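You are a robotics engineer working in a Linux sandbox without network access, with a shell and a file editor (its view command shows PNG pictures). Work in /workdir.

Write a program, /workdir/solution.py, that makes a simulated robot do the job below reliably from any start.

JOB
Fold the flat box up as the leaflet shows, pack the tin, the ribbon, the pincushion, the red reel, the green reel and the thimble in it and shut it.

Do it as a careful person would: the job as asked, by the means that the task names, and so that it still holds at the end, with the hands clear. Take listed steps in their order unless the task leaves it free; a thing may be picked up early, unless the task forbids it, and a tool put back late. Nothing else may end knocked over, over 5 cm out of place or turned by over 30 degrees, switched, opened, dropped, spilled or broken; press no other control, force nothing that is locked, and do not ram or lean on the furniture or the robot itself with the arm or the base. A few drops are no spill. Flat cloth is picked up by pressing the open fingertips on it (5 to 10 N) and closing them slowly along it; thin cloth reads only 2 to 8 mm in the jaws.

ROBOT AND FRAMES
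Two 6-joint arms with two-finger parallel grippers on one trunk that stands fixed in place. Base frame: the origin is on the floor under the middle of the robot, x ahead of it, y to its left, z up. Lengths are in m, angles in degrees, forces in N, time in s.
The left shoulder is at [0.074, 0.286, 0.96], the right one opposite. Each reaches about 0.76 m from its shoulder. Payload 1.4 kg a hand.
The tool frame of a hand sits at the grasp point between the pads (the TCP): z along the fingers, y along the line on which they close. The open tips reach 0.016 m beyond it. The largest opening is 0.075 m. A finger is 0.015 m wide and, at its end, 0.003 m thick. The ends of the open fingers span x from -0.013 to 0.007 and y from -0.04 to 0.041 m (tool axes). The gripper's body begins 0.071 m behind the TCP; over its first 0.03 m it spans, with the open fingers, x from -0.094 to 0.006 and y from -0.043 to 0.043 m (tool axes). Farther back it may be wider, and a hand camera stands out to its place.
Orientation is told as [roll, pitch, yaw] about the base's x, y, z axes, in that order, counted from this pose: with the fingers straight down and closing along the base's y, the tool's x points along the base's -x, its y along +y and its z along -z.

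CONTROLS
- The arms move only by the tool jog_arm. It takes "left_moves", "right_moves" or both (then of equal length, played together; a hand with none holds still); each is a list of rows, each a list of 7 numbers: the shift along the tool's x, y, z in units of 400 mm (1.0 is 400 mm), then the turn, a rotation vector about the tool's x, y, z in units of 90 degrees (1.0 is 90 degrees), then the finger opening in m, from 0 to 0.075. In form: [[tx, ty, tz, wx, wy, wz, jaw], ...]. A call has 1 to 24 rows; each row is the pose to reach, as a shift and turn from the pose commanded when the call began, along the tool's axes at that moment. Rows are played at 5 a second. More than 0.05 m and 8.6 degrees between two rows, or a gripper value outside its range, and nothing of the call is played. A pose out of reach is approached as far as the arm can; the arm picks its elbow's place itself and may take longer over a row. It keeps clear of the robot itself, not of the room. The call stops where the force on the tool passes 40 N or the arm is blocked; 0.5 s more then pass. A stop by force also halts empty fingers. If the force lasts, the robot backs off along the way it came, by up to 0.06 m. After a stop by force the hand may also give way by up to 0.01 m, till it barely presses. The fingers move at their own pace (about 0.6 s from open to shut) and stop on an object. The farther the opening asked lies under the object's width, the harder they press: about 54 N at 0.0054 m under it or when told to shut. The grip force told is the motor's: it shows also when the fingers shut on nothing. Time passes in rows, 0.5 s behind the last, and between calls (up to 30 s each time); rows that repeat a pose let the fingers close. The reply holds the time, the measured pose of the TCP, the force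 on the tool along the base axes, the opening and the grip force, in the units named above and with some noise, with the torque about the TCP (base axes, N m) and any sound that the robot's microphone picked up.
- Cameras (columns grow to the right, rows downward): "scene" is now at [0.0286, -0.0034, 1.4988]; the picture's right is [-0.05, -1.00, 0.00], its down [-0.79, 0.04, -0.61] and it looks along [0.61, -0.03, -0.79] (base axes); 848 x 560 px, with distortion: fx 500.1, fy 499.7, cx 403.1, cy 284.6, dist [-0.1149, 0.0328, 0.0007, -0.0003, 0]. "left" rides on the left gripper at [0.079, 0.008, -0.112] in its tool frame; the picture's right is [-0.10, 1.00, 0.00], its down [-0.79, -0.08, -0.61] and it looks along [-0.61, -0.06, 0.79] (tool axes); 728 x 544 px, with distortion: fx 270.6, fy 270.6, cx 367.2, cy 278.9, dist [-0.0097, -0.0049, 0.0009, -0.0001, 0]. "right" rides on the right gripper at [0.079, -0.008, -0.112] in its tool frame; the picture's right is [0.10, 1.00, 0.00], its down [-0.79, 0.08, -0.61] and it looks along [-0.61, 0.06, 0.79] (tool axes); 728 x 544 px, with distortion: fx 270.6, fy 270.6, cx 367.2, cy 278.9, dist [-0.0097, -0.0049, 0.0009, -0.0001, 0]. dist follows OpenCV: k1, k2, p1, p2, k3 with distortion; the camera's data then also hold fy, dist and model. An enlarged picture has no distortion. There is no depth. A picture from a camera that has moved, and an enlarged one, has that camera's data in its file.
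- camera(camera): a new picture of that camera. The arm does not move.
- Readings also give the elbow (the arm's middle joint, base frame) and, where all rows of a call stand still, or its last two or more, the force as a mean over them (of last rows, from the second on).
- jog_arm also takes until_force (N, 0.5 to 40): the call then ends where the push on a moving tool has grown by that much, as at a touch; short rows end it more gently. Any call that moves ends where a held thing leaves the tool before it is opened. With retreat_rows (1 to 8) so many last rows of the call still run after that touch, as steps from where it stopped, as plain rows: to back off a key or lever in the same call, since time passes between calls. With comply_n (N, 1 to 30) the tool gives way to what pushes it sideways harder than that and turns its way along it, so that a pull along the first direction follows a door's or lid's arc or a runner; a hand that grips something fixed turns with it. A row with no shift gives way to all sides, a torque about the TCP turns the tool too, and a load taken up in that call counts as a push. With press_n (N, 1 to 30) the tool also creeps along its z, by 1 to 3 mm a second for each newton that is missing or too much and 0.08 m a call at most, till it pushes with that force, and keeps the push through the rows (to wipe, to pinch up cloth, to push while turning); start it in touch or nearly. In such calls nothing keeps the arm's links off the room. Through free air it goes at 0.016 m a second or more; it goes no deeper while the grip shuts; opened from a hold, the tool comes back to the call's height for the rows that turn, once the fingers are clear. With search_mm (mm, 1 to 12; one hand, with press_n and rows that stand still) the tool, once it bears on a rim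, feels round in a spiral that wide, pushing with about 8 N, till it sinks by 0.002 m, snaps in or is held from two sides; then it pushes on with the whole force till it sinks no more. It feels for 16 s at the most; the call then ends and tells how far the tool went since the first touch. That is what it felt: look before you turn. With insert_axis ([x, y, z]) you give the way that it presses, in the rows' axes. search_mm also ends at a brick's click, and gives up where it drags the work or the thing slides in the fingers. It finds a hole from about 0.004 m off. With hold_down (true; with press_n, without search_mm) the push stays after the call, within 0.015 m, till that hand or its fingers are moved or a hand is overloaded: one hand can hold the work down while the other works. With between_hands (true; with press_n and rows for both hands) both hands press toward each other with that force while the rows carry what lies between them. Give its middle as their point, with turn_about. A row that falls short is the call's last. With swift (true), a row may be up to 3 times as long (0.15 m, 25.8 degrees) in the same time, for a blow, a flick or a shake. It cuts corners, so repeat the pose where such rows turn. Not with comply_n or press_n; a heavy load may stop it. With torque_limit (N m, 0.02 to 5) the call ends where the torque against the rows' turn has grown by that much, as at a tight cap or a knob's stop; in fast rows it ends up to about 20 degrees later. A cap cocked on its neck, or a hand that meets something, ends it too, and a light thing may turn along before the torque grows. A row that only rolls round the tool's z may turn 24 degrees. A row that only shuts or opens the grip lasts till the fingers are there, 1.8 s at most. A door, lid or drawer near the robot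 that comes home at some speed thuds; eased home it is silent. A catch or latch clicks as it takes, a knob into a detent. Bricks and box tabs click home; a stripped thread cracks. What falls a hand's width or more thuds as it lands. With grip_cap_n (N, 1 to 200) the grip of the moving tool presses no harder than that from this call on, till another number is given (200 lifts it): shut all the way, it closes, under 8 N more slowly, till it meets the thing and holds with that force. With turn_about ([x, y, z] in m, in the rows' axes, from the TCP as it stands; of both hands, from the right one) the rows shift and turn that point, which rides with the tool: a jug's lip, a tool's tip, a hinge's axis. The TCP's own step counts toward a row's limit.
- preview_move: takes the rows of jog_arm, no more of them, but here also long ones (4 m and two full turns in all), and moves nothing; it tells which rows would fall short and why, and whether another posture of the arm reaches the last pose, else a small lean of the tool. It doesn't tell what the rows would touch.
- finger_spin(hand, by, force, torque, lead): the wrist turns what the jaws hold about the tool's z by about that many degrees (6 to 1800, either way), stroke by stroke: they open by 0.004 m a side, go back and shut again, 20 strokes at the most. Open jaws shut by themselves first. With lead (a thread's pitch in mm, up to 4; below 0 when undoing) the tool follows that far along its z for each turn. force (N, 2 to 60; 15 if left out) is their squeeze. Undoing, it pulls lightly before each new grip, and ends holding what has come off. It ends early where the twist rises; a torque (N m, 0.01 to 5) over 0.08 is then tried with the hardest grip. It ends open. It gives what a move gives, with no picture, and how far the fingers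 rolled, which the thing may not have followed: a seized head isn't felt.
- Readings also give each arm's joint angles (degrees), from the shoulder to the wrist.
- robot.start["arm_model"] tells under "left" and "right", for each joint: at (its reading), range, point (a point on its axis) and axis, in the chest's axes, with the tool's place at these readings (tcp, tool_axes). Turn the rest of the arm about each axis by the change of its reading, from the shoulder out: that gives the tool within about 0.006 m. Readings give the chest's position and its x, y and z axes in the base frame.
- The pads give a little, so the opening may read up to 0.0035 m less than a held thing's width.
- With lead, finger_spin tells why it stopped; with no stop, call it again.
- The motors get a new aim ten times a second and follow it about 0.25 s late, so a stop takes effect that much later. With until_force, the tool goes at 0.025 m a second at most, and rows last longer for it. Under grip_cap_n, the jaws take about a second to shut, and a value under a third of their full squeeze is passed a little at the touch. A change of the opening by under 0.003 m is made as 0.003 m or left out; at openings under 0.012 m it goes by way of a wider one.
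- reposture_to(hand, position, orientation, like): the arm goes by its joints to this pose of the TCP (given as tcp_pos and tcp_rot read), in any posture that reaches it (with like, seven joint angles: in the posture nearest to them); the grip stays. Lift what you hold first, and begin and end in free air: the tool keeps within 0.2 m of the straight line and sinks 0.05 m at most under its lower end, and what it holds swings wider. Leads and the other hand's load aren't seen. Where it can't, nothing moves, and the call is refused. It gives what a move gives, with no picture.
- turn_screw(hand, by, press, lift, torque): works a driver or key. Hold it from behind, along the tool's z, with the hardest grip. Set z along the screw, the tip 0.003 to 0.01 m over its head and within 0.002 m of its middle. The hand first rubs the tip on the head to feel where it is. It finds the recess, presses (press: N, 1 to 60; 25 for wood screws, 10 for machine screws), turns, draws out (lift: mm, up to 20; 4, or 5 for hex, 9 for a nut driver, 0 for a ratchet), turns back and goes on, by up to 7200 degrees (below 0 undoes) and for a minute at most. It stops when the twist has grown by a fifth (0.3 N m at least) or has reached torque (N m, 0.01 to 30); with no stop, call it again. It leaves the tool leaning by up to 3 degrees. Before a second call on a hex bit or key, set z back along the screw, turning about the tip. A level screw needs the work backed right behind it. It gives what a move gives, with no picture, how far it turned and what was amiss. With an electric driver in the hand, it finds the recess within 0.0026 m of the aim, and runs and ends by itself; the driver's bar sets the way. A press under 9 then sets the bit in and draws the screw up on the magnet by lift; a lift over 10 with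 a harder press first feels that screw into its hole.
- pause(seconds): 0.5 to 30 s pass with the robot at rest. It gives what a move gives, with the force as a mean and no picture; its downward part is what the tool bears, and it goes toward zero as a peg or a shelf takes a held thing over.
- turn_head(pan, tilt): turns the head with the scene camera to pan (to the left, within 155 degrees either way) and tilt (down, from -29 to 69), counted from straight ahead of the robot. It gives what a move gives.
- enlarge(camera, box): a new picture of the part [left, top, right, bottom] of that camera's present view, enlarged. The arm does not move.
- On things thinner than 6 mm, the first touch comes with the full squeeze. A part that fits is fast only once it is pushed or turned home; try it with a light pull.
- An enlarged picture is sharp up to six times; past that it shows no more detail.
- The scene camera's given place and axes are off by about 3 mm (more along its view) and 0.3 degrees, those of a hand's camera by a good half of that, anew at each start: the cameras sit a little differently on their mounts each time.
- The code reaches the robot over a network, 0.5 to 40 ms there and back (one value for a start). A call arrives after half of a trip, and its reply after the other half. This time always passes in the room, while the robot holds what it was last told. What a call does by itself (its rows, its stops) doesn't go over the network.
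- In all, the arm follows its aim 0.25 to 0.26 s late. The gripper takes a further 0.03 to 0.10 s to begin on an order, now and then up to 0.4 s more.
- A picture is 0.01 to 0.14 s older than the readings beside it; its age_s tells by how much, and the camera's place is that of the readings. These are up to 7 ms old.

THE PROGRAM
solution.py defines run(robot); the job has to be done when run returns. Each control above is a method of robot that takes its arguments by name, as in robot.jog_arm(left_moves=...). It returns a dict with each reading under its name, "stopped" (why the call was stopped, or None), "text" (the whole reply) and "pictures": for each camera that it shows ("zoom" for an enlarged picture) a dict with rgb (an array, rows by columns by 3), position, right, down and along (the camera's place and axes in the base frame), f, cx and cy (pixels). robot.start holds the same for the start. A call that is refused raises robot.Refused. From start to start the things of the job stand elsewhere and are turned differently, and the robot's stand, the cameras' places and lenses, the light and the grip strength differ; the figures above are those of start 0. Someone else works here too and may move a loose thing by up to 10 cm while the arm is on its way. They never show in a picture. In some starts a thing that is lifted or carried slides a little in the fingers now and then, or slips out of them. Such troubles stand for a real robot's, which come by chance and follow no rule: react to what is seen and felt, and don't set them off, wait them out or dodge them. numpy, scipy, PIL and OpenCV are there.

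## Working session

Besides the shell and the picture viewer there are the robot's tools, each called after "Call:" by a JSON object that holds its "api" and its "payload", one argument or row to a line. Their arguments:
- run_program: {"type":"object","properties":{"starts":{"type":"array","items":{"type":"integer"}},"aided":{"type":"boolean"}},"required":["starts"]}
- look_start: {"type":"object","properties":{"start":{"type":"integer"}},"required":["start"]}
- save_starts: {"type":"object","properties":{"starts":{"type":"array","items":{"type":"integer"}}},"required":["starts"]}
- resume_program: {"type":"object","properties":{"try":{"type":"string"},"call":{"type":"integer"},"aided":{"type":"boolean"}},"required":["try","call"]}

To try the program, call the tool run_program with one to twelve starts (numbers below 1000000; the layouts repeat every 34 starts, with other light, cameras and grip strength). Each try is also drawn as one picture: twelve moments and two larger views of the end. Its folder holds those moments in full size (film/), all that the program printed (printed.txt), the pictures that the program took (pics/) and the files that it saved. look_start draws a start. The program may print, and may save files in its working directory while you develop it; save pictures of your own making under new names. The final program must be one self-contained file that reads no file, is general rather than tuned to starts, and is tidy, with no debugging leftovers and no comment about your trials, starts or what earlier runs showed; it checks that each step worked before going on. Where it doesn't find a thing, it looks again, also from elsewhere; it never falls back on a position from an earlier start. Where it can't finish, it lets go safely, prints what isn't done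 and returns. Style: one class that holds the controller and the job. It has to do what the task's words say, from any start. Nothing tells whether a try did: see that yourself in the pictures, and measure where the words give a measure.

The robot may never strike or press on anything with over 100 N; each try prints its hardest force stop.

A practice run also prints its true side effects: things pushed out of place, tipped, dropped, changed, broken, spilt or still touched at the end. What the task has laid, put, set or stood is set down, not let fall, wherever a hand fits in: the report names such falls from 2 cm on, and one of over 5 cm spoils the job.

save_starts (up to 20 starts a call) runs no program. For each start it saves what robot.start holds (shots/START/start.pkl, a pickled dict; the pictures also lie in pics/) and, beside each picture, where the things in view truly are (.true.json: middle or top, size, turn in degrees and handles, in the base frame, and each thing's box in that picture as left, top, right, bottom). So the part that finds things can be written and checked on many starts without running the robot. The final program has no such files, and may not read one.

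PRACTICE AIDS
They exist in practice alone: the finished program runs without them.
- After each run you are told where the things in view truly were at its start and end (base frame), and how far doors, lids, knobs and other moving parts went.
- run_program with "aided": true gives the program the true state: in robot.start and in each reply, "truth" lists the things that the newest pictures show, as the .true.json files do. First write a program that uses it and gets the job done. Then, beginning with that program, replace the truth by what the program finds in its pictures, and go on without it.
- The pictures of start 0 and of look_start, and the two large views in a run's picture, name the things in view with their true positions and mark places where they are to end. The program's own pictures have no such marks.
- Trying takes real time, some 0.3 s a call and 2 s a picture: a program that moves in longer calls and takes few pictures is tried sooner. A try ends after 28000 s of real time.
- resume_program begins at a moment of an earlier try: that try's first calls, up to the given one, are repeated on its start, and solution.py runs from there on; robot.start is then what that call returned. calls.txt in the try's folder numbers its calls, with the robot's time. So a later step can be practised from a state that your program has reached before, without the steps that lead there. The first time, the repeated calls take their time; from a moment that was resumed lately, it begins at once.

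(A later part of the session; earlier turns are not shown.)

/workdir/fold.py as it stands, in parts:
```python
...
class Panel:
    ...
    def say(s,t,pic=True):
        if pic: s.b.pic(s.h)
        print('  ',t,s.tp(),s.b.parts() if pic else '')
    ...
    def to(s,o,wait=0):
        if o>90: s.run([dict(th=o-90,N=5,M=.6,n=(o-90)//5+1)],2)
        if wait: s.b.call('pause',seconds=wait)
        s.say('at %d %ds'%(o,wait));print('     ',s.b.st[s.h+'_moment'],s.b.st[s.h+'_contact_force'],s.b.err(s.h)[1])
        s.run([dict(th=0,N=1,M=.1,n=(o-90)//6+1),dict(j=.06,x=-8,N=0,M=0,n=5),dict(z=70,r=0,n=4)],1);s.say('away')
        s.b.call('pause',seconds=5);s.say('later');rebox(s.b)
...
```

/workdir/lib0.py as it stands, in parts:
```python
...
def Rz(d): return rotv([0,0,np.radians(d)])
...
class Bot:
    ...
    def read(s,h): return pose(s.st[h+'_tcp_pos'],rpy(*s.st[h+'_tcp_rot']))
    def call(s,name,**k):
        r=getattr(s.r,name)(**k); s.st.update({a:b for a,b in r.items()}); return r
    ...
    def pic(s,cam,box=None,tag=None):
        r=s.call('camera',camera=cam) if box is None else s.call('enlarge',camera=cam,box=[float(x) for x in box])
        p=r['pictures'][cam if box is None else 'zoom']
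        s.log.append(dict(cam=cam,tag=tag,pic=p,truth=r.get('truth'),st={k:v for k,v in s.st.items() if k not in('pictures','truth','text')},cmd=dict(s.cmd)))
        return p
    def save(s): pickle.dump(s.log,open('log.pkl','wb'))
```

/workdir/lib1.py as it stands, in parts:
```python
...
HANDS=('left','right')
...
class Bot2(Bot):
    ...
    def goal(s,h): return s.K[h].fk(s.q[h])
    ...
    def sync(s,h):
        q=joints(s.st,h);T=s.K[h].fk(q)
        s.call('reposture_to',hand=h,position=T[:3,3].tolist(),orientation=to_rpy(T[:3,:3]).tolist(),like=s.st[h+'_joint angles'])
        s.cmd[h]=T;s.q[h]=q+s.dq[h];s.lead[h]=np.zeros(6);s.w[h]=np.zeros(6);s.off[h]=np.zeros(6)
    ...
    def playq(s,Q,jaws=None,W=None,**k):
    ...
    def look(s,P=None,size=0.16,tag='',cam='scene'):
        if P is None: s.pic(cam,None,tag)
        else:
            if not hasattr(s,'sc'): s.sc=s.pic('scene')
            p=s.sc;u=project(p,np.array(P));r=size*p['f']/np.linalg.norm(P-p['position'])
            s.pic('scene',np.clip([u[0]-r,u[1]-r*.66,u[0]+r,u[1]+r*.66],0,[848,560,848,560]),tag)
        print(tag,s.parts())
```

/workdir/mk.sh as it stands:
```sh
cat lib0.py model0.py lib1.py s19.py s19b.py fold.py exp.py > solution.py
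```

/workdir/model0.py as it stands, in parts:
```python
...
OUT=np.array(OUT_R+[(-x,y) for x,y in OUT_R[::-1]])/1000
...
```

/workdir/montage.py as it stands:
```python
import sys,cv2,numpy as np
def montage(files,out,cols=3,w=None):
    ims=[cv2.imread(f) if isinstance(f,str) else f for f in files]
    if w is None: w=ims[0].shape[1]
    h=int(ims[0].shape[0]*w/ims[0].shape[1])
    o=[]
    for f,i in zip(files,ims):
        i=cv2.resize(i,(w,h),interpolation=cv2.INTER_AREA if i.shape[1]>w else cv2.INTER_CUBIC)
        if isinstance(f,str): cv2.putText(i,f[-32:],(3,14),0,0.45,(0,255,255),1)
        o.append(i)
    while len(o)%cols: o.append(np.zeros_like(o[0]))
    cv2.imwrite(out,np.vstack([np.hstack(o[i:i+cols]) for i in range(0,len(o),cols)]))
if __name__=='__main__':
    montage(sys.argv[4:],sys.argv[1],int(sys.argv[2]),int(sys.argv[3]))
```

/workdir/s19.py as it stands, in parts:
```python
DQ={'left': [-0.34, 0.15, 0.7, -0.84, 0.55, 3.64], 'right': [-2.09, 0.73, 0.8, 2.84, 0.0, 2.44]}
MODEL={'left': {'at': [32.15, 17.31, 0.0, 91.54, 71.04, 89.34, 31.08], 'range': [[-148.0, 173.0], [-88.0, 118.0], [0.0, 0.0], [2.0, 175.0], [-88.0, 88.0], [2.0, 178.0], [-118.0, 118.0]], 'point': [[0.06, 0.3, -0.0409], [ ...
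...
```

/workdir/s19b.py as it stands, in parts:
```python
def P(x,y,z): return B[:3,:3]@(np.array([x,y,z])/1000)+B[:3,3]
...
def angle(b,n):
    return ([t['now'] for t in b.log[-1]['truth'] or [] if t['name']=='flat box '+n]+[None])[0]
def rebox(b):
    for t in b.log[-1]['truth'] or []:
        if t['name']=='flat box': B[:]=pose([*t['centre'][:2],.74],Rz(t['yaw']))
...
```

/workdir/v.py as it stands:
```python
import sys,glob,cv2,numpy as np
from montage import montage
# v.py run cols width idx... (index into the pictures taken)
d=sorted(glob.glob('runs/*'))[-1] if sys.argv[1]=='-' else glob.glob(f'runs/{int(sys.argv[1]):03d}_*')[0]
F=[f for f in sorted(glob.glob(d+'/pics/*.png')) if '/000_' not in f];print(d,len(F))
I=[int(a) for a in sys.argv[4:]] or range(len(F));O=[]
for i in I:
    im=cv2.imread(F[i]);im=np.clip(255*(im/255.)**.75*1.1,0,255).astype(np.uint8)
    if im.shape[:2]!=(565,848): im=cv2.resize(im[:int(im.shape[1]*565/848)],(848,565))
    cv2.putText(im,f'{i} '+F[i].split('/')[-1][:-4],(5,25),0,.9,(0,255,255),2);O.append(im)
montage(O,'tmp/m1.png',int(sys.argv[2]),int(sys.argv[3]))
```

```bash
cd /workdir && python3 - <<'E'
import cv2,numpy as np
from montage import montage
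O=[cv2.imread(f'runs/002_start0/pics/00{i}_zoom.png') for i in (2,3,4,5,6)]
print([o.shape for o in O])
O=[cv2.resize(o,(848,560)) for o in O]
montage(O[:4],'tmp/m1.png',2,848)
E
```

```text
[(565, 848, 3), (565, 848, 3), (565, 848, 3), (565, 848, 3), (565, 848, 3)]
```

View /workdir/tmp/m1.png

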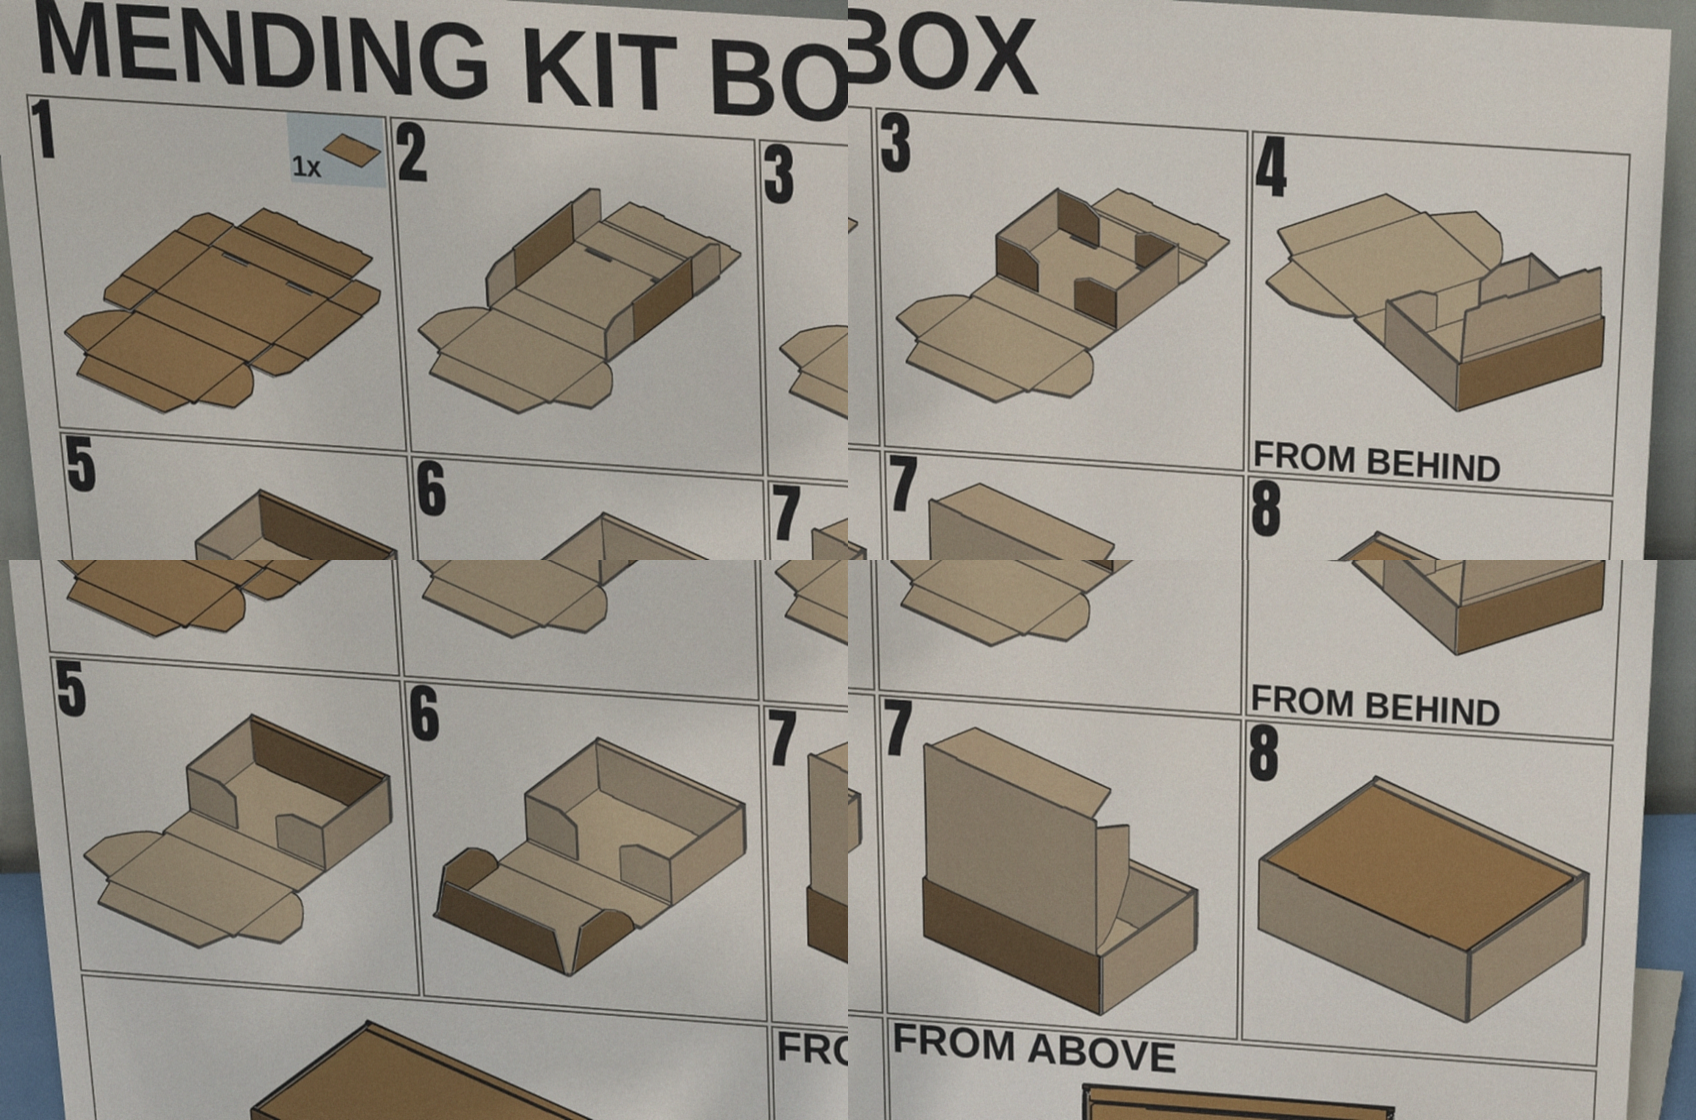

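```bash
cd /workdir && sed -n 20,80p runs/027_start19/calls.txt | tr '\n' ';'
python3 - <<'E'
import pickle
L=pickle.load(open('/workdir/runs/027_start19/log.pkl','rb'))
for l in L: print(l['st']['clock'],l['st']['left_grip_width'],[ (t['name'][9:],t['now']) for t in l['truth'] if t['name']=='flat box right side'])
E
```

```text
20 38.8 s jog_arm;21 42.5 s jog_arm;22 42.6 s camera;23 42.6 s camera;24 45.4 s jog_arm;25 45.4 s camera;26 50.9 s pause;27 50.9 s camera;28 52.1 s jog_arm;29 54.0 s jog_arm;30 57.8 s jog_arm;31 57.8 s camera;32 73.3 s pause;33 73.3 s camera;34 76.1 s jog_arm;35 76.1 s camera;36 81.6 s pause;37 81.6 s camera;38 82.8 s jog_arm;39 84.7 s jog_arm;40 88.5 s jog_arm;41 88.5 s camera;42 90.6 s jog_arm;43 90.7 s camera;44 94.2 s jog_arm;45 94.2 s camera;46 99.8 s pause;47 99.8 s camera;48 100.9 s jog_arm;49 102.8 s jog_arm;50 106.6 s jog_arm;51 106.6 s camera;52 109.8 s jog_arm;53 109.8 s camera;54 114.1 s jog_arm;55 114.2 s camera;56 119.7 s pause;57 119.7 s camera;29.2 0.0464 [('right side', 45.1)]
31.3 0.0464 [('right side', 18.5)]
34.7 0.0573 [('right side', 19.2)]
42.5 0.0061 [('right side', 79.3)]
42.5 0.0061 [('right side', 79.3)]
45.4 0.0602 [('right side', 38.9)]
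50.9 0.0602 [('right side', 38.9)]
57.8 0.0022 [('right side', 89.1)]
73.3 0.0022 [('right side', 89.6)]
76.1 0.0602 [('right side', 51.8)]
81.6 0.0602 [('right side', 51.8)]
88.5 0.0022 [('right side', 89.4)]
90.6 0.0029 [('right side', 107.2)]
94.2 0.0602 [('right side', 57.5)]
99.8 0.0602 [('right side', 57.5)]
106.6 0.0022 [('right side', 89.9)]
109.8 0.0051 [('right side', 131.0)]
114.1 0.0598 [('right side', 69.8)]
119.7 0.0598 [('right side', 69.8)]
```

```bash
cd /workdir && cat > exp.py <<'E'
def sweep(p,a0,a1,r=42,M=.45):
    keys=[]
    for a in np.linspace(a0,a1,int(abs(a1-a0)/6)+2)[1:]:
        t=np.radians(a);m=M*(.5+.5*a/90)/(r/1000)
        keys.append(dict(x=r*np.cos(t)+4*np.sin(t),z=1.5+r*np.sin(t)-2*np.cos(t),H=m*np.sin(t),N=-m*np.cos(t),n=1))
    return p.run(keys,2)
def run(robot):
  b=Bot2(robot,MODEL,DQ)
  try:
    b.jaw['left']=0
    for h in HANDS: b.sync(h)
    h='left'
    b.pic(h);rebox(b)
    p=Panel(b,h,'right side',(86.5,20),(1,0),53.5)
    p.k=dict(x=-1.5,z=1.5,th=0,j=0,N=3,H=0,at=.5,M=.4,n=1,r=4,o=0)
    p.run([dict(n=2)],1,grip_cap_n=200)
    for i in range(3): b.call('pause',seconds=30)
    p.to(90,30)
    q=b.q['right'];F=-Z*14;R=b.goal('right')[:3,:3];b.playq({'right':[q]*3},None,{'right':[np.r_[F,np.cross(R@[-.003,0,.0125],F)]]})
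    a=angle(b,'right side')
    p.run([dict(x=75,z=70,j=0,n=5),dict(x=42*np.cos(np.radians(a))+14,z=35,n=4)],1)
    for a1 in (90,120,140,160,175):
        sweep(p,a,a1);p.say('sweep %d'%a1);a=a1
    b.look(P(60,20,20),.12)
    sweep(p,175,100,M=.1);p.say('back');p.run([dict(x=30,z=75,N=0,H=0,n=4)]);p.say('away')
    b.call('pause',seconds=30);p.say('later')
  except AssertionError: print('failed')
  finally: b.save()
E
sed -i 's/^    a=angle(b,.right side.)$/    a=angle(b,"right side") or 60/' exp.py; sh mk.sh; python3 dry.py 2>&1 | tail
```

```text
dry ok
```

Call:
{"api": "resume_program", "payload": {
  "try": "027_start19",
  "call": 31,
  "aided": true
}}

```text
start 19: the program ran to its end; ended at 240 s after 33 calls; force stops 0; side effects: kit box inner is still touched; picture: runs/028_start19/film.png
truly, at the start (base frame, m): flat box middle [0.356, 0.097, 0.741], turned -3.0 degrees; tin middle [0.455, -0.147, 0.75], turned -59.0 degrees; flat box inside top [0.356, 0.099, 0.743], turned -3.0 degrees; ribbon middle [0.536, -0.123, 0.75], turned -149.0 degrees; pincushion middle [0.611, -0.041, 0.754], turned -13.0 degrees; red reel middle [0.578, -0.215, 0.755], turned -128.0 degrees; green reel middle [0.695, -0.074, 0.755], turned -25.0 degrees; thimble middle [0.322, -0.168, 0.751], turned -140.0 degrees; flat box left side middle [0.243, 0.103, 0.741], turned to -0.0 degrees (shut 90.0, open 0.0); flat box back wall middle [0.361, 0.19, 0.741], turned to -0.0 degrees (shut 90.0, open 0.0); flat box left back ear middle [0.249, 0.196, 0.741], turned to 0.0 degrees (shut 90.0, open 0.0); flat box front wall middle [0.351, 0.004, 0.741], turned to -0.0 degrees (shut 90.0, open 0.0); flat box left front ear middle [0.238, 0.011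, 0.741], turned to -0.0 degrees (shut 90.0, open 0.0); flat box wall top middle [0.349, -0.026, 0.741], turned to -0.0 degrees (shut 90.0, open 0.0); flat box right side middle [0.469, 0.091, 0.741], turned to -0.0 degrees (shut 90.0, open 0.0); flat box inner wall middle [0.347, -0.055, 0.741], turned to -0.0 degrees (shut 90.0, open 0.0)
truly, at the end (base frame, m): flat box middle [0.314, 0.109, 0.742], turned 10.0 degrees; tin middle [0.455, -0.147, 0.75], turned -59.0 degrees; flat box inside top [0.314, 0.111, 0.743], turned 10.0 degrees; ribbon middle [0.536, -0.123, 0.75], turned -149.0 degrees; pincushion middle [0.611, -0.041, 0.754], turned -13.0 degrees; red reel middle [0.578, -0.215, 0.755], turned -128.0 degrees; green reel middle [0.695, -0.074, 0.755], turned -25.0 degrees; thimble middle [0.322, -0.168, 0.751], turned -140.0 degrees; flat box inner wall middle [0.341, -0.041, 0.741], turned to 0.1 degrees (shut 90.0, open 0.0); flat box wall top middle [0.336, -0.012, 0.741], turned to -0.1 degrees (shut 90.0, open 0.0); flat box front wall middle [0.33, 0.017, 0.742], turned to -0.0 degrees (shut 90.0, open 0.0); flat box right side middle [0.4, 0.125, 0.768], turned to 87.5 degrees (shut 90.0, open 0.0); flat box right front ear middle [0.426, 0.037, 0.768], turned to -18.8 degrees (shut 90.0, open 0.0); flat box left front ear middle [0.219, -0.002, 0.742], turned to 0.9 degrees (shut 90.0, open 0.0); flat box right back ear middle [0.394, 0.216, 0.768], turned to -19.0 degrees (shut 90.0, open 0.0); flat box left side middle [0.203, 0.089, 0.742], turned to 0.0 degrees (shut 90.0, open 0.0)
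truly, parts that move: flat box left side turns from 90 (shut) to 0 (open) degrees: -0 at the start, -0 to -0 on the way, 0 at the end; flat box back wall turns from 90 (shut) to 0 (open) degrees: -0 at the start, -3.8 to 0.2 on the way, -0 at the end; flat box left back ear turns from 90 (shut) to 0 (open) degrees: 0 at the start, 0 to 0 on the way, 0 at the end; flat box front wall turns from 90 (shut) to 0 (open) degrees: -0 at the start, -0.8 to 2 on the way, -0 at the end; flat box left front ear turns from 90 (shut) to 0 (open) degrees: -0 at the start, -0 to 1.8 on the way, 0.9 at the end; flat box wall top turns from 90 (shut) to 0 (open) degrees: -0 at the start, -0.1 to 6 on the way, -0.1 at the end; flat box right side turns from 90 (shut) to 0 (open) degrees: -0 at the start, -0.1 to 152.8 on the way, 87.5 at the end; flat box inner wall turns from 90 (shut) to 0 (open) degrees: -0 at the start, -0 to 6.6 on the way, 0.1 at the end
   at 90 30s -0,3.6 2,3.6 w2.2 g41 fz-1 {'right side': 90.4, 'box': ([0.355, 0.099, 0.742], -3.0, 0)}
      [0.02, 0.13, 0.1] [1.0, -1.1, -0.7] [-0.  -1.1 -0.2]
   away -9,67.3 51,67.0 w60.2 g0 fz-2 {'right side': 52.3, 'box': ([0.351, 0.101, 0.742], -1.0, 0)}
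   later -9,68.3 52,68.0 w60.2 g0 fz-2 {'right side': 52.3, 'box': ([0.351, 0.101, 0.742], -1.0, 0)}
   sweep 90 -58,36.9 -58,36.9 w0.0 g45 fz-1 {'right side': 134.0, 'box': ([0.328, 0.107, 0.742], 6.0, 0)}
   sweep 120 -80,33.9 -80,33.9 w0.0 g45 fz5 {'right side': 140.0, 'right back ear': -6.4, 'right front ear': -6.4, 'box': ([0.314, 0.109, 0.741], 10.0, 0)}
   sweep 140 -83,30.3 -83,30.3 w0.0 g44 fz11 {'right side': 144.5, 'right back ear': -16.2, 'right front ear': -16.0, 'box': ([0.314, 0.109, 0.741], 10.0, 0)}
   sweep 160 -86,24.2 -86,24.2 w0.0 g44 fz23 {'right side': 149.2, 'right back ear': -27.6, 'right front ear': -27.4, 'box': ([0.314, 0.109, 0.741], 10.0, 0)}
   sweep 175 -82,20.4 -82,20.4 w0.0 g45 fz28 {'right side': 152.6, 'right back ear': -39.8, 'right front ear': -39.5, 'box': ([0.314, 0.109, 0.741], 10.0, 0)}
 {'right side': 152.8, 'right back ear': -40.4, 'right front ear': -40.1, 'box': ([0.314, 0.109, 0.741], 10.0, 0)}
   back -23,39.1 -23,39.1 w0.0 g44 fz1 {'right side': 87.5, 'right front ear': -18.8, 'right back ear': -19.0, 'box': ([0.314, 0.109, 0.742], 10.0, 0)}
   away 33,76.9 33,76.9 w0.0 g44 fz0 {'right side': 87.5, 'right front ear': -18.8, 'right back ear': -19.0, 'box': ([0.314, 0.109, 0.742], 10.0, 0)}
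   later 31,76.6 31,76.6 w0.0 g45 fz0 {'right side': 87.5, 'right front ear': -18.8, 'right back ear': -19.0, 'box': ([0.314, 0.109, 0.742], 10.0, 0)}
```

```bash
cd /workdir
python3 v.py - 3 480 1 4 8 9 10 11
```

```text
runs/028_start19 15
```

View /workdir/tmp/m1.png

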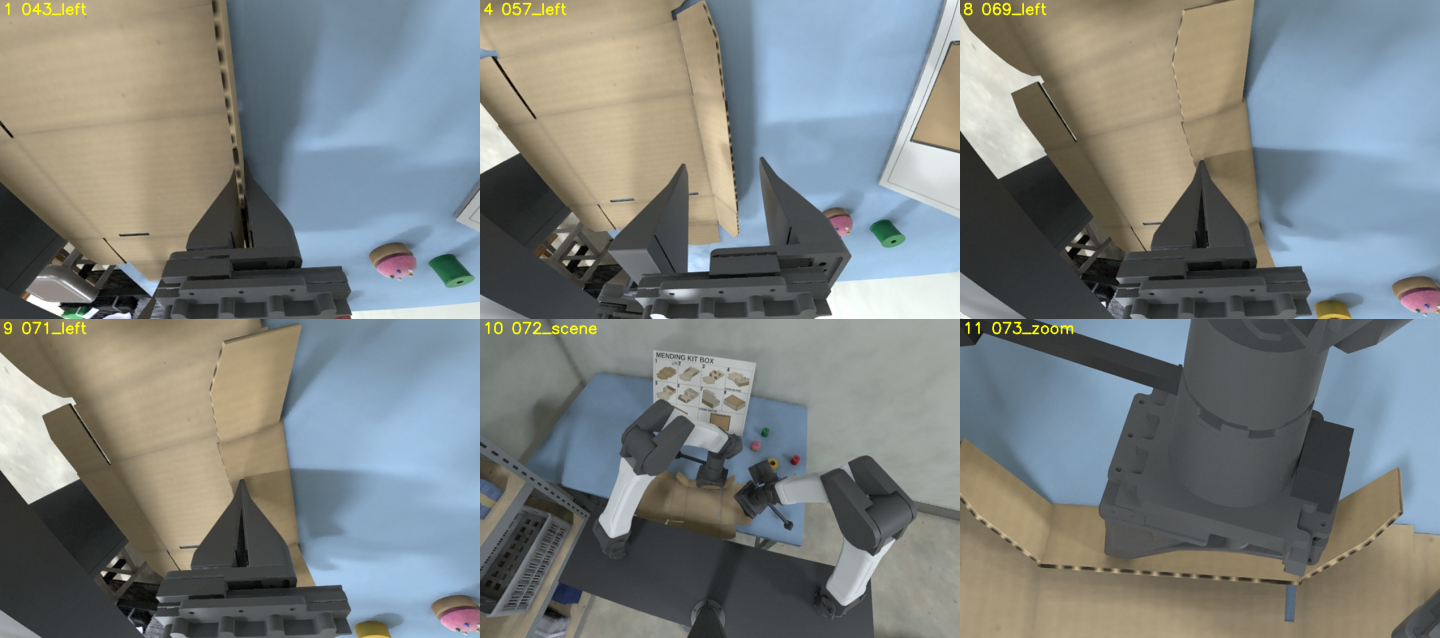

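```bash
cd /workdir && cat maps.py top.py cal0.py && python3 maps.py && python3 -c "
import cv2;print(cv2.imread('tmp/m1.png').shape)"
```

```text
exec(open('lib0.py').read());exec(open('model0.py').read())
from montage import montage
import json
O=[];res=.004
for s in range(20):
    p=pickle.load(open(f'shots/{s}/start.pkl','rb'))['pictures']['scene']
    X,Y=np.meshgrid(np.arange(0.92,0.0,-res),np.arange(0.72,-0.44,-res),indexing='ij')
    P=np.stack([X,Y,X*0+.74],-1);uv=project(p,P).astype(np.float32)
    d=(P-p['position']);bad=(d@p['along'])/np.linalg.norm(d,axis=2)<0.6;uv[bad]=-1
    im=np.clip(cv2.remap(p['rgb'],uv[...,0],uv[...,1],cv2.INTER_LINEAR)[...,::-1]*1.4,0,255).astype(np.uint8)
    f=lambda x,y:(int((0.72-y)/res),int((.92-x)/res))
    for x in np.arange(0,.91,.1):
        for y in np.arange(-.4,.71,.1): cv2.circle(im,f(x,y),1,(0,0,255) if abs(y)<1e-6 or abs(x-.5)<1e-6 else (0,255,255),-1)
    T={t['name']:t for c in('scene','left','right') for t in json.load(open(f'shots/{s}/pics/000_{c}.true.json'))['things']};t=T['flat box']
    Q=OUT@Rz(t['yaw'])[:2,:2].T+t['centre'][:2];cv2.polylines(im,[np.array([f(*q) for q in Q])],True,(0,255,0))
    for n in ['tin','ribbon','pincushion','red reel','green reel','thimble']:
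        if n in T: cv2.circle(im,f(*T[n]['centre'][:2]),6,(255,0,255),1)
    cv2.putText(im,str(s),(5,20),0,.7,(255,255,255),2);O.append(im)
cv2.imwrite('tmp/m1.png',np.vstack([np.hstack(O[i:i+5]) for i in range(0,20,5)]))
exec(open('lib0.py').read());exec(open('model0.py').read())
from montage import montage
import json
O=[]
def top(p,z,res=0.003):
    X,Y=np.meshgrid(np.arange(1.0,-0.05,-res),np.arange(0.95,-0.5,-res),indexing='ij')
    P=np.stack([X,Y,X*0+z],-1);uv=project(p,P).astype(np.float32)
    d=(P-p['position']);bad=(d@p['along'])/np.linalg.norm(d,axis=2)<0.6;uv[bad]=-1
    im=np.clip(cv2.remap(p['rgb'],uv[...,0],uv[...,1],cv2.INTER_LINEAR)[...,::-1]*1.5,0,255).astype(np.uint8)
    f=lambda x,y:(int((0.95-y)/res),int((1-x)/res))
    for x in np.arange(0,1.01,.1):
        for y in np.arange(-.5,.95,.1): cv2.circle(im,f(x,y),1,(0,0,255) if abs(y)<1e-6 or abs(x-.5)<1e-6 else (0,255,255),-1)
    return im,f
for s in (0,1,3,4,7,9,13,14,16,17,18):
    p=pickle.load(open(f'shots/{s}/start.pkl','rb'))['pictures']['scene'];im,f=top(p,.74)
    t=[t for c in('scene','left','right') for t in json.load(open(f'shots/{s}/pics/000_{c}.true.json'))['things'] if t['name']=='flat box'][0]
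    Q=OUT@Rz(t['yaw'])[:2,:2].T+t['centre'][:2];cv2.polylines(im,[np.array([f(*q) for q in Q])],True,(0,255,0))
    cv2.putText(im,str(s),(5,20),0,.7,(255,255,255),2);O.append(im)
O.append(top(pickle.load(open(f'shots/9/start.pkl','rb'))['pictures']['scene'],.893)[0])
montage(O,'tmp/m1.png',4)
exec(open('lib0.py').read());exec(open('model0.py').read())
from scipy.ndimage import map_coordinates as mc
def samples(step=0.003):
    P=[];N=[]
    for a,b in zip(OUT,np.roll(OUT,-1,0)):
        l=np.linalg.norm(b-a)
        if l<0.008: continue
        t=(b-a)/l;n=np.array([t[1],-t[0]])
        for s in np.arange(0.002,l-0.002,step):
            p=a+s*t
            if 85<abs(p[0])*1000<91 and abs(p[1])<0.125: continue
            P.append(p);N.append(n)
    return np.array(P),np.array(N)
def fit(p,B,T,dbg=None):
    rgb=p['rgb'].astype(np.float32);g=cv2.GaussianBlur(rgb,(0,0),0.8)
    s=g.sum(2)+15;c=(g[...,0]-g[...,2])/s
    lin=g[...,2]-g[...,0]
    P,N=samples();N3=np.c_[N,0*N[:,0]]@B[:3,:3].T
    for rng in (40,25,12,6,3,3):
        P3=np.c_[P,0*N[:,0]]@B[:3,:3].T+B[:3,3]
        front=((T[:3,3]-P3)*N3).sum(1)>0
        P3[:,2]+=np.where(front,-0.0015,0.0015)
        uv=project(p,P3,T);tg=project(p,P3+1e-3*np.cross([0,0,1],N3),T)-uv
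        n=np.c_[tg[:,1],-tg[:,0]];n/=np.linalg.norm(n,axis=1)[:,None]
        n*=np.sign((n*(project(p,P3+1e-3*N3,T)-uv)).sum(1))[:,None]
        o=np.arange(-rng-3,rng+3.01,0.5);S=uv[:,None]+o[None,:,None]*n[:,None]
        v=mc(c,[S[...,1],S[...,0]],order=1,cval=0);b=mc(g[...,2],[S[...,1],S[...,0]],order=1)
        sc=np.minimum(v[:,:-12],0.08)+np.minimum(-v[:,12:],0.08);ok=(v[:,:-12]>0.04)&(v[:,12:]<-0.04)
        d=(v[:,5:-7]-v[:,7:-5])*ok;k=d.argmax(1);good=d.max(1)>0.02
        off=o[6:-6][k]
        J=np.stack([((project(p,P3,T@twist(np.eye(6)[i]*1e-5))-uv)*n).sum(1)/1e-5 for i in range(6)],1)[good];off=off[good]
        x=np.zeros(6)
        for it in range(10):
            r=off-J@x;w=1/(1+(r/(rng/5))**2);x=np.linalg.solve((J.T*w)@J,(J.T*w)@off)
        T=T@twist(x)
    if dbg:
        im=p['rgb'][...,::-1].copy()
        for u,gd in zip(project(p,P3,T),good): cv2.circle(im,tuple(np.round(u*16).astype(int)),12,(0,255,0) if gd else (0,0,255),-1,cv2.LINE_AA,4)
        cv2.imwrite(dbg,im)
    return T,good.sum(),np.median(np.abs(r))
if __name__=='__main__':
    L=pickle.load(open('runs/005_start0/log.pkl','rb'));st=pickle.load(open('shots/0/start.pkl','rb'))
    B=pose([0.498,0.106,0.7415],Rz(1.1))
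    K={h:Kin(st['arm_model'][h],np.array([0,0,0.96])) for h in('left','right')}
    np.set_printoptions(precision=1)
    for i,l in enumerate(L):
        if l['tag']!='cal':continue
        h=l['cam'];p=l['pic'];C=campose(p);M=pose(l['st'][h+'_tcp_pos'],rpy(*l['st'][h+'_tcp_rot']));q=joints(l['st'],h)
        F=K[h].fk(q);X=np.linalg.inv(F)@C
        T,n,r=fit(p,B,C,f'tmp/f{i}.png');Tt=T@np.linalg.inv(X)
        q2,e=K[h].ik(Tt,q)
        print(h[0],n,round(r,2),'fk',(F-M)[:3,3]*1000,'tcp err',(Tt-F)[:3,3]*1000,np.degrees(logr(Tt[:3,:3]@F[:3,:3].T)),'dq',np.degrees(q2-q))
(920, 1450, 3)
```

View /workdir/tmp/m1.png

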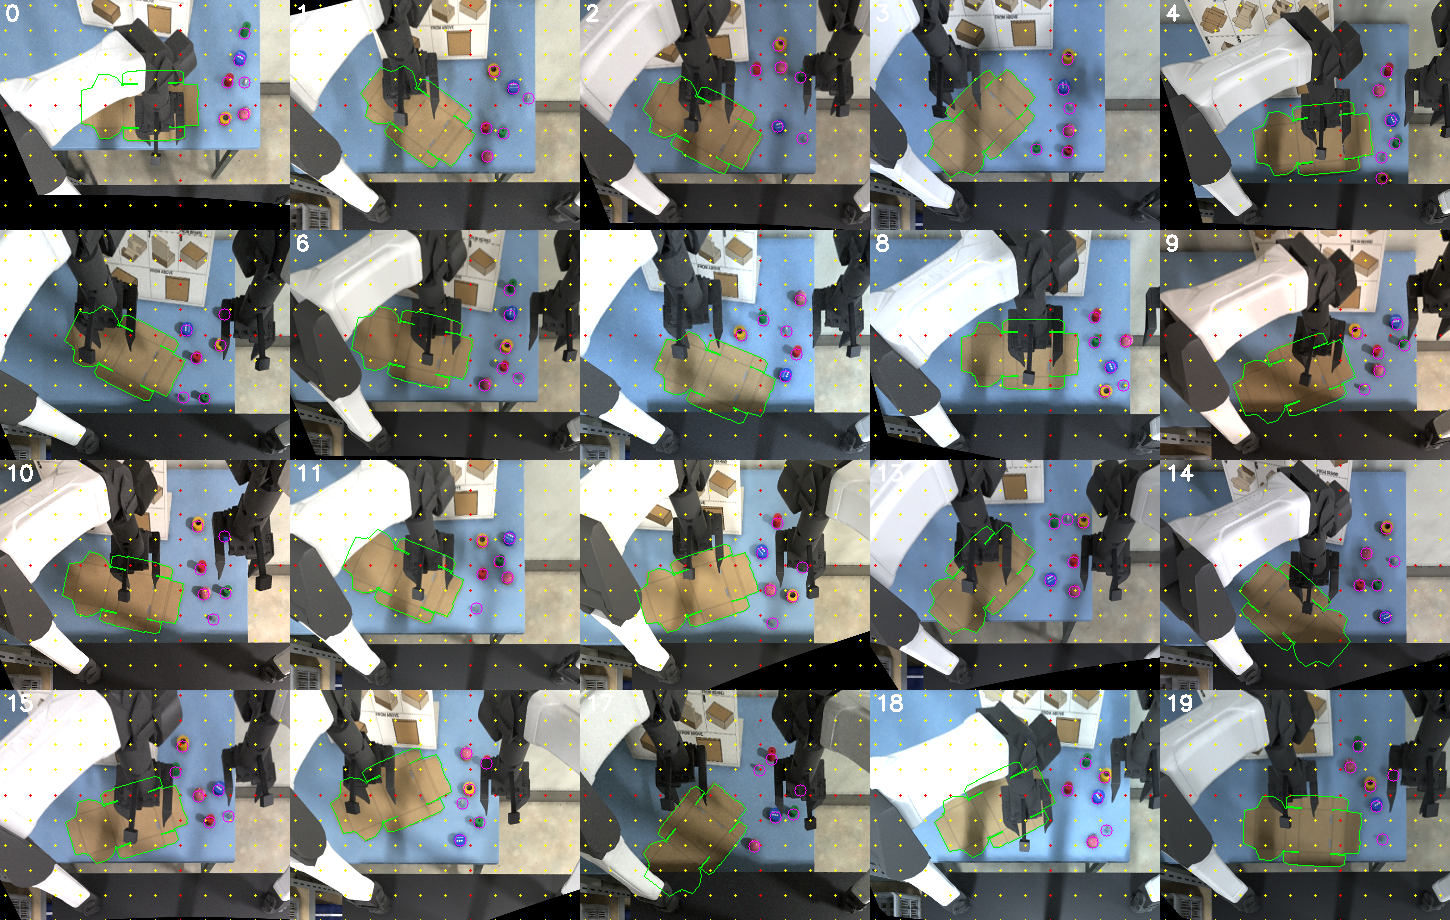

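```bash
cd /workdir && python3 - <<'E'
import json,numpy as np
for s in range(20):
    T={t['name']:t for c in('scene','left','right') for t in json.load(open(f'shots/{s}/pics/000_{c}.true.json'))['things']}
    b=T['flat box'];o=''
    for n in('flat box back wall','flat box front wall'):
        if n in T: d=np.array(T[n]['centre'])-b['centre'];o+=' %s %.0f'%(n[9:],np.degrees(np.arctan2(d[1],d[0]))-(90 if 'back' in n else -90))
    print(s,b['centre'][:2],b['yaw'],o,b['size'],[n for n in T if not n.startswith('flat') and n not in('tin','ribbon','pincushion','red reel','green reel','thimble')])
E
```

```text
0 [0.498, 0.106] 1.0  back wall 1 front wall 1 [0.173, 0.133, 0.003] []
1 [0.425, 0.167] -37.0  back wall -36 front wall -37 [0.173, 0.133, 0.003] []
2 [0.399, 0.187] -29.0  back wall -29 front wall -29 [0.173, 0.133, 0.003] []
3 [0.461, 0.24] 45.0  back wall 45 front wall 45 [0.173, 0.133, 0.003] []
4 [0.366, 0.056] 6.0  back wall 7 front wall 6 [0.173, 0.133, 0.003] []
5 [0.407, 0.174] -27.0  back wall -27 front wall -27 [0.173, 0.133, 0.003] []
6 [0.442, 0.18] -13.0  back wall -13 front wall -13 [0.173, 0.133, 0.003] []
7 [0.314, 0.131] -22.0  back wall -22 front wall -22 [0.173, 0.133, 0.003] []
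8 [0.423, 0.067] 0.0  back wall 0 front wall 0 [0.173, 0.133, 0.003] []
9 [0.342, 0.133] 21.0  back wall 21 front wall 21 [0.173, 0.133, 0.003] []
10 [0.382, 0.175] -12.0  back wall -12 front wall -12 [0.173, 0.133, 0.003] []
11 [0.438, 0.22] -23.0  front wall -23 [0.173, 0.133, 0.003] []
12 [0.418, 0.2] 18.0  back wall 18 front wall 18 [0.173, 0.133, 0.003] []
13 [0.478, 0.24] 47.0  back wall 47 front wall 47 [0.173, 0.133, 0.003] []
14 [0.336, 0.217] 138.0  back wall -222 [0.173, 0.133, 0.003] []
15 [0.41, 0.162] 17.0  back wall 17 front wall 17 [0.173, 0.133, 0.003] []
16 [0.52, 0.267] 23.0  back wall 23 front wall 23 [0.173, 0.133, 0.003] []
17 [0.357, 0.23] 51.0  back wall 51 front wall 52 [0.173, 0.133, 0.003] []
18 [0.461, 0.174] 27.0  back wall 26 front wall 27 [0.173, 0.133, 0.003] []
19 [0.356, 0.097] -3.0  back wall -3 front wall -3 [0.173, 0.133, 0.003] []
```

View /workdir/shots/14/pics/000_scene.png

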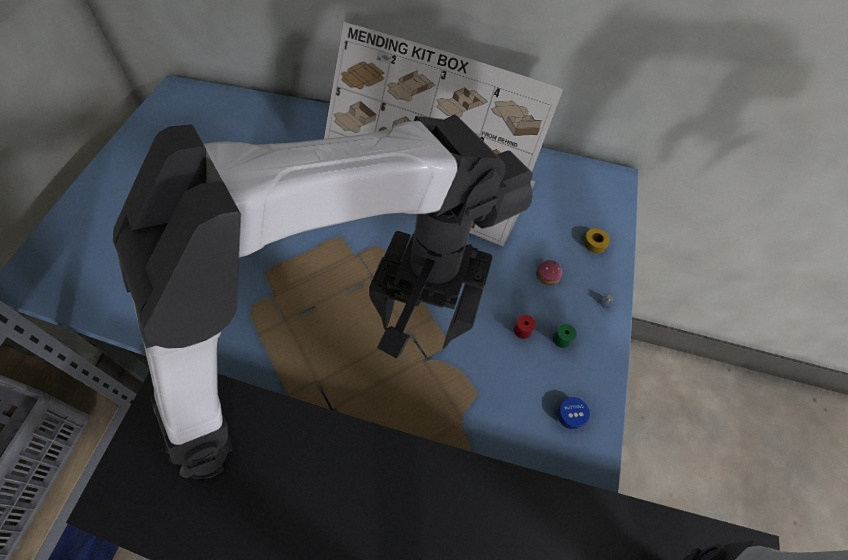

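```bash
cd /workdir && cat > lay.py <<'E'
exec(open('lib0.py').read());exec(open('model0.py').read())
import json
N=['tin','ribbon','pincushion','red reel','green reel','thimble']
def items(s):
    T={}
    for k in (s,s+34):
        Tk={t['name']:t for c in('scene','left','right') for t in json.load(open(f'shots/{k}/pics/000_{c}.true.json'))['things']}
        if k==s: T=Tk
    return T
if __name__=='__main__':
  for s in range(20):
    T=items(s);I=[(np.array(T[n]['centre'][:2]),T[n]['size'][0]/2) for n in N if n in T];x0=T['flat box']['centre'][0];o=''
    for yaw in(-30,0,30):
        best=None
        for xc in (np.clip(x0,.36,.43),):
            for yc in np.arange(.4,-.05,-.005):
                Q=((OUT@Rz(yaw)[:2,:2].T+[xc,yc])*1000).astype(np.float32)
                if max(cv2.pointPolygonTest(Q,tuple(p*1000),True)+r*1000 for p,r in I)>-20: break
            o+='  yaw%d yc %.2f r %.2f'%(yaw,yc,np.hypot(xc-.06,yc+.3))
    print(s,len(I),'xc %.2f'%xc,o,' far item r %.2f'%max(np.hypot(p[0]-.06,p[1]+.3) for p,r in I),'near x %.2f'%min(p[0] for p,r in I))
  print(items(34)['tin']['centre'],items(0)['tin']['centre'])
E
sed -i 's/^  print(items(34).*//' lay.py; python3 lay.py; python3 - <<'E'
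import json
for k in (0,34,7,41):
    T={t['name']:t for c in('scene','left','right') for t in json.load(open(f'/workdir/shots/{k}/pics/000_{c}.true.json'))['things']}
    print(k,T['flat box']['centre'],T['flat box']['yaw'],[T[n]['centre'] for n in('tin','ribbon') if n in T])
E
```

```text
0 6 xc 0.43   yaw-30 yc 0.04 r 0.51  yaw0 yc 0.04 r 0.50  yaw30 yc 0.05 r 0.51  far item r 0.73 near x 0.44
1 6 xc 0.42   yaw-30 yc 0.16 r 0.59  yaw0 yc 0.14 r 0.58  yaw30 yc 0.13 r 0.57  far item r 0.61 near x 0.29
2 6 xc 0.40   yaw-30 yc 0.15 r 0.56  yaw0 yc 0.14 r 0.56  yaw30 yc 0.16 r 0.58  far item r 0.71 near x 0.36
3 6 xc 0.43   yaw-30 yc 0.23 r 0.65  yaw0 yc 0.25 r 0.67  yaw30 yc 0.21 r 0.63  far item r 0.66 near x 0.31
4 6 xc 0.37   yaw-30 yc 0.03 r 0.45  yaw0 yc 0.04 r 0.46  yaw30 yc 0.02 r 0.45  far item r 0.59 near x 0.21
5 6 xc 0.41   yaw-30 yc 0.16 r 0.58  yaw0 yc 0.18 r 0.59  yaw30 yc 0.16 r 0.58  far item r 0.54 near x 0.25
6 6 xc 0.43   yaw-30 yc 0.12 r 0.56  yaw0 yc 0.10 r 0.55  yaw30 yc 0.09 r 0.54  far item r 0.64 near x 0.30
7 6 xc 0.36   yaw-30 yc 0.19 r 0.58  yaw0 yc 0.24 r 0.62  yaw30 yc 0.25 r 0.63  far item r 0.59 near x 0.34
8 6 xc 0.42   yaw-30 yc 0.02 r 0.49  yaw0 yc 0.03 r 0.49  yaw30 yc 0.04 r 0.50  far item r 0.52 near x 0.28
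9 6 xc 0.36   yaw-30 yc 0.09 r 0.50  yaw0 yc 0.10 r 0.50  yaw30 yc 0.10 r 0.50  far item r 0.50 near x 0.28
10 6 xc 0.38   yaw-30 yc 0.13 r 0.54  yaw0 yc 0.12 r 0.53  yaw30 yc 0.13 r 0.54  far item r 0.64 near x 0.28
11 6 xc 0.43   yaw-30 yc 0.15 r 0.58  yaw0 yc 0.17 r 0.60  yaw30 yc 0.17 r 0.60  far item r 0.59 near x 0.33
12 6 xc 0.42   yaw-30 yc 0.19 r 0.61  yaw0 yc 0.17 r 0.59  yaw30 yc 0.17 r 0.59  far item r 0.65 near x 0.27
13 6 xc 0.43   yaw-30 yc 0.22 r 0.64  yaw0 yc 0.21 r 0.63  yaw30 yc 0.23 r 0.65  far item r 0.67 near x 0.40
14 6 xc 0.36   yaw-30 yc 0.12 r 0.52  yaw0 yc 0.13 r 0.53  yaw30 yc 0.13 r 0.53  far item r 0.60 near x 0.29
15 6 xc 0.41   yaw-30 yc 0.12 r 0.55  yaw0 yc 0.14 r 0.56  yaw30 yc 0.15 r 0.57  far item r 0.70 near x 0.39
16 6 xc 0.43   yaw-30 yc 0.23 r 0.65  yaw0 yc 0.24 r 0.66  yaw30 yc 0.24 r 0.66  far item r 0.68 near x 0.32
17 6 xc 0.36   yaw-30 yc 0.24 r 0.62  yaw0 yc 0.24 r 0.62  yaw30 yc 0.23 r 0.61  far item r 0.64 near x 0.29
18 6 xc 0.43   yaw-30 yc 0.11 r 0.56  yaw0 yc 0.14 r 0.57  yaw30 yc 0.12 r 0.56  far item r 0.59 near x 0.31
19 6 xc 0.36   yaw-30 yc 0.04 r 0.46  yaw0 yc 0.07 r 0.48  yaw30 yc 0.05 r 0.46  far item r 0.67 near x 0.32
0 [0.498, 0.106, 0.741] 1.0 [[0.68, -0.237, 0.75], [0.442, -0.177, 0.75]]
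34 [0.498, 0.106, 0.741] 1.0 [[0.68, -0.237, 0.75], [0.442, -0.177, 0.75]]
7 [0.314, 0.131, 0.741] -22.0 [[0.335, -0.104, 0.75], [0.5, 0.076, 0.75]]
41 [0.314, 0.131, 0.741] -22.0 [[0.335, -0.104, 0.75], [0.5, 0.076, 0.75]]
```

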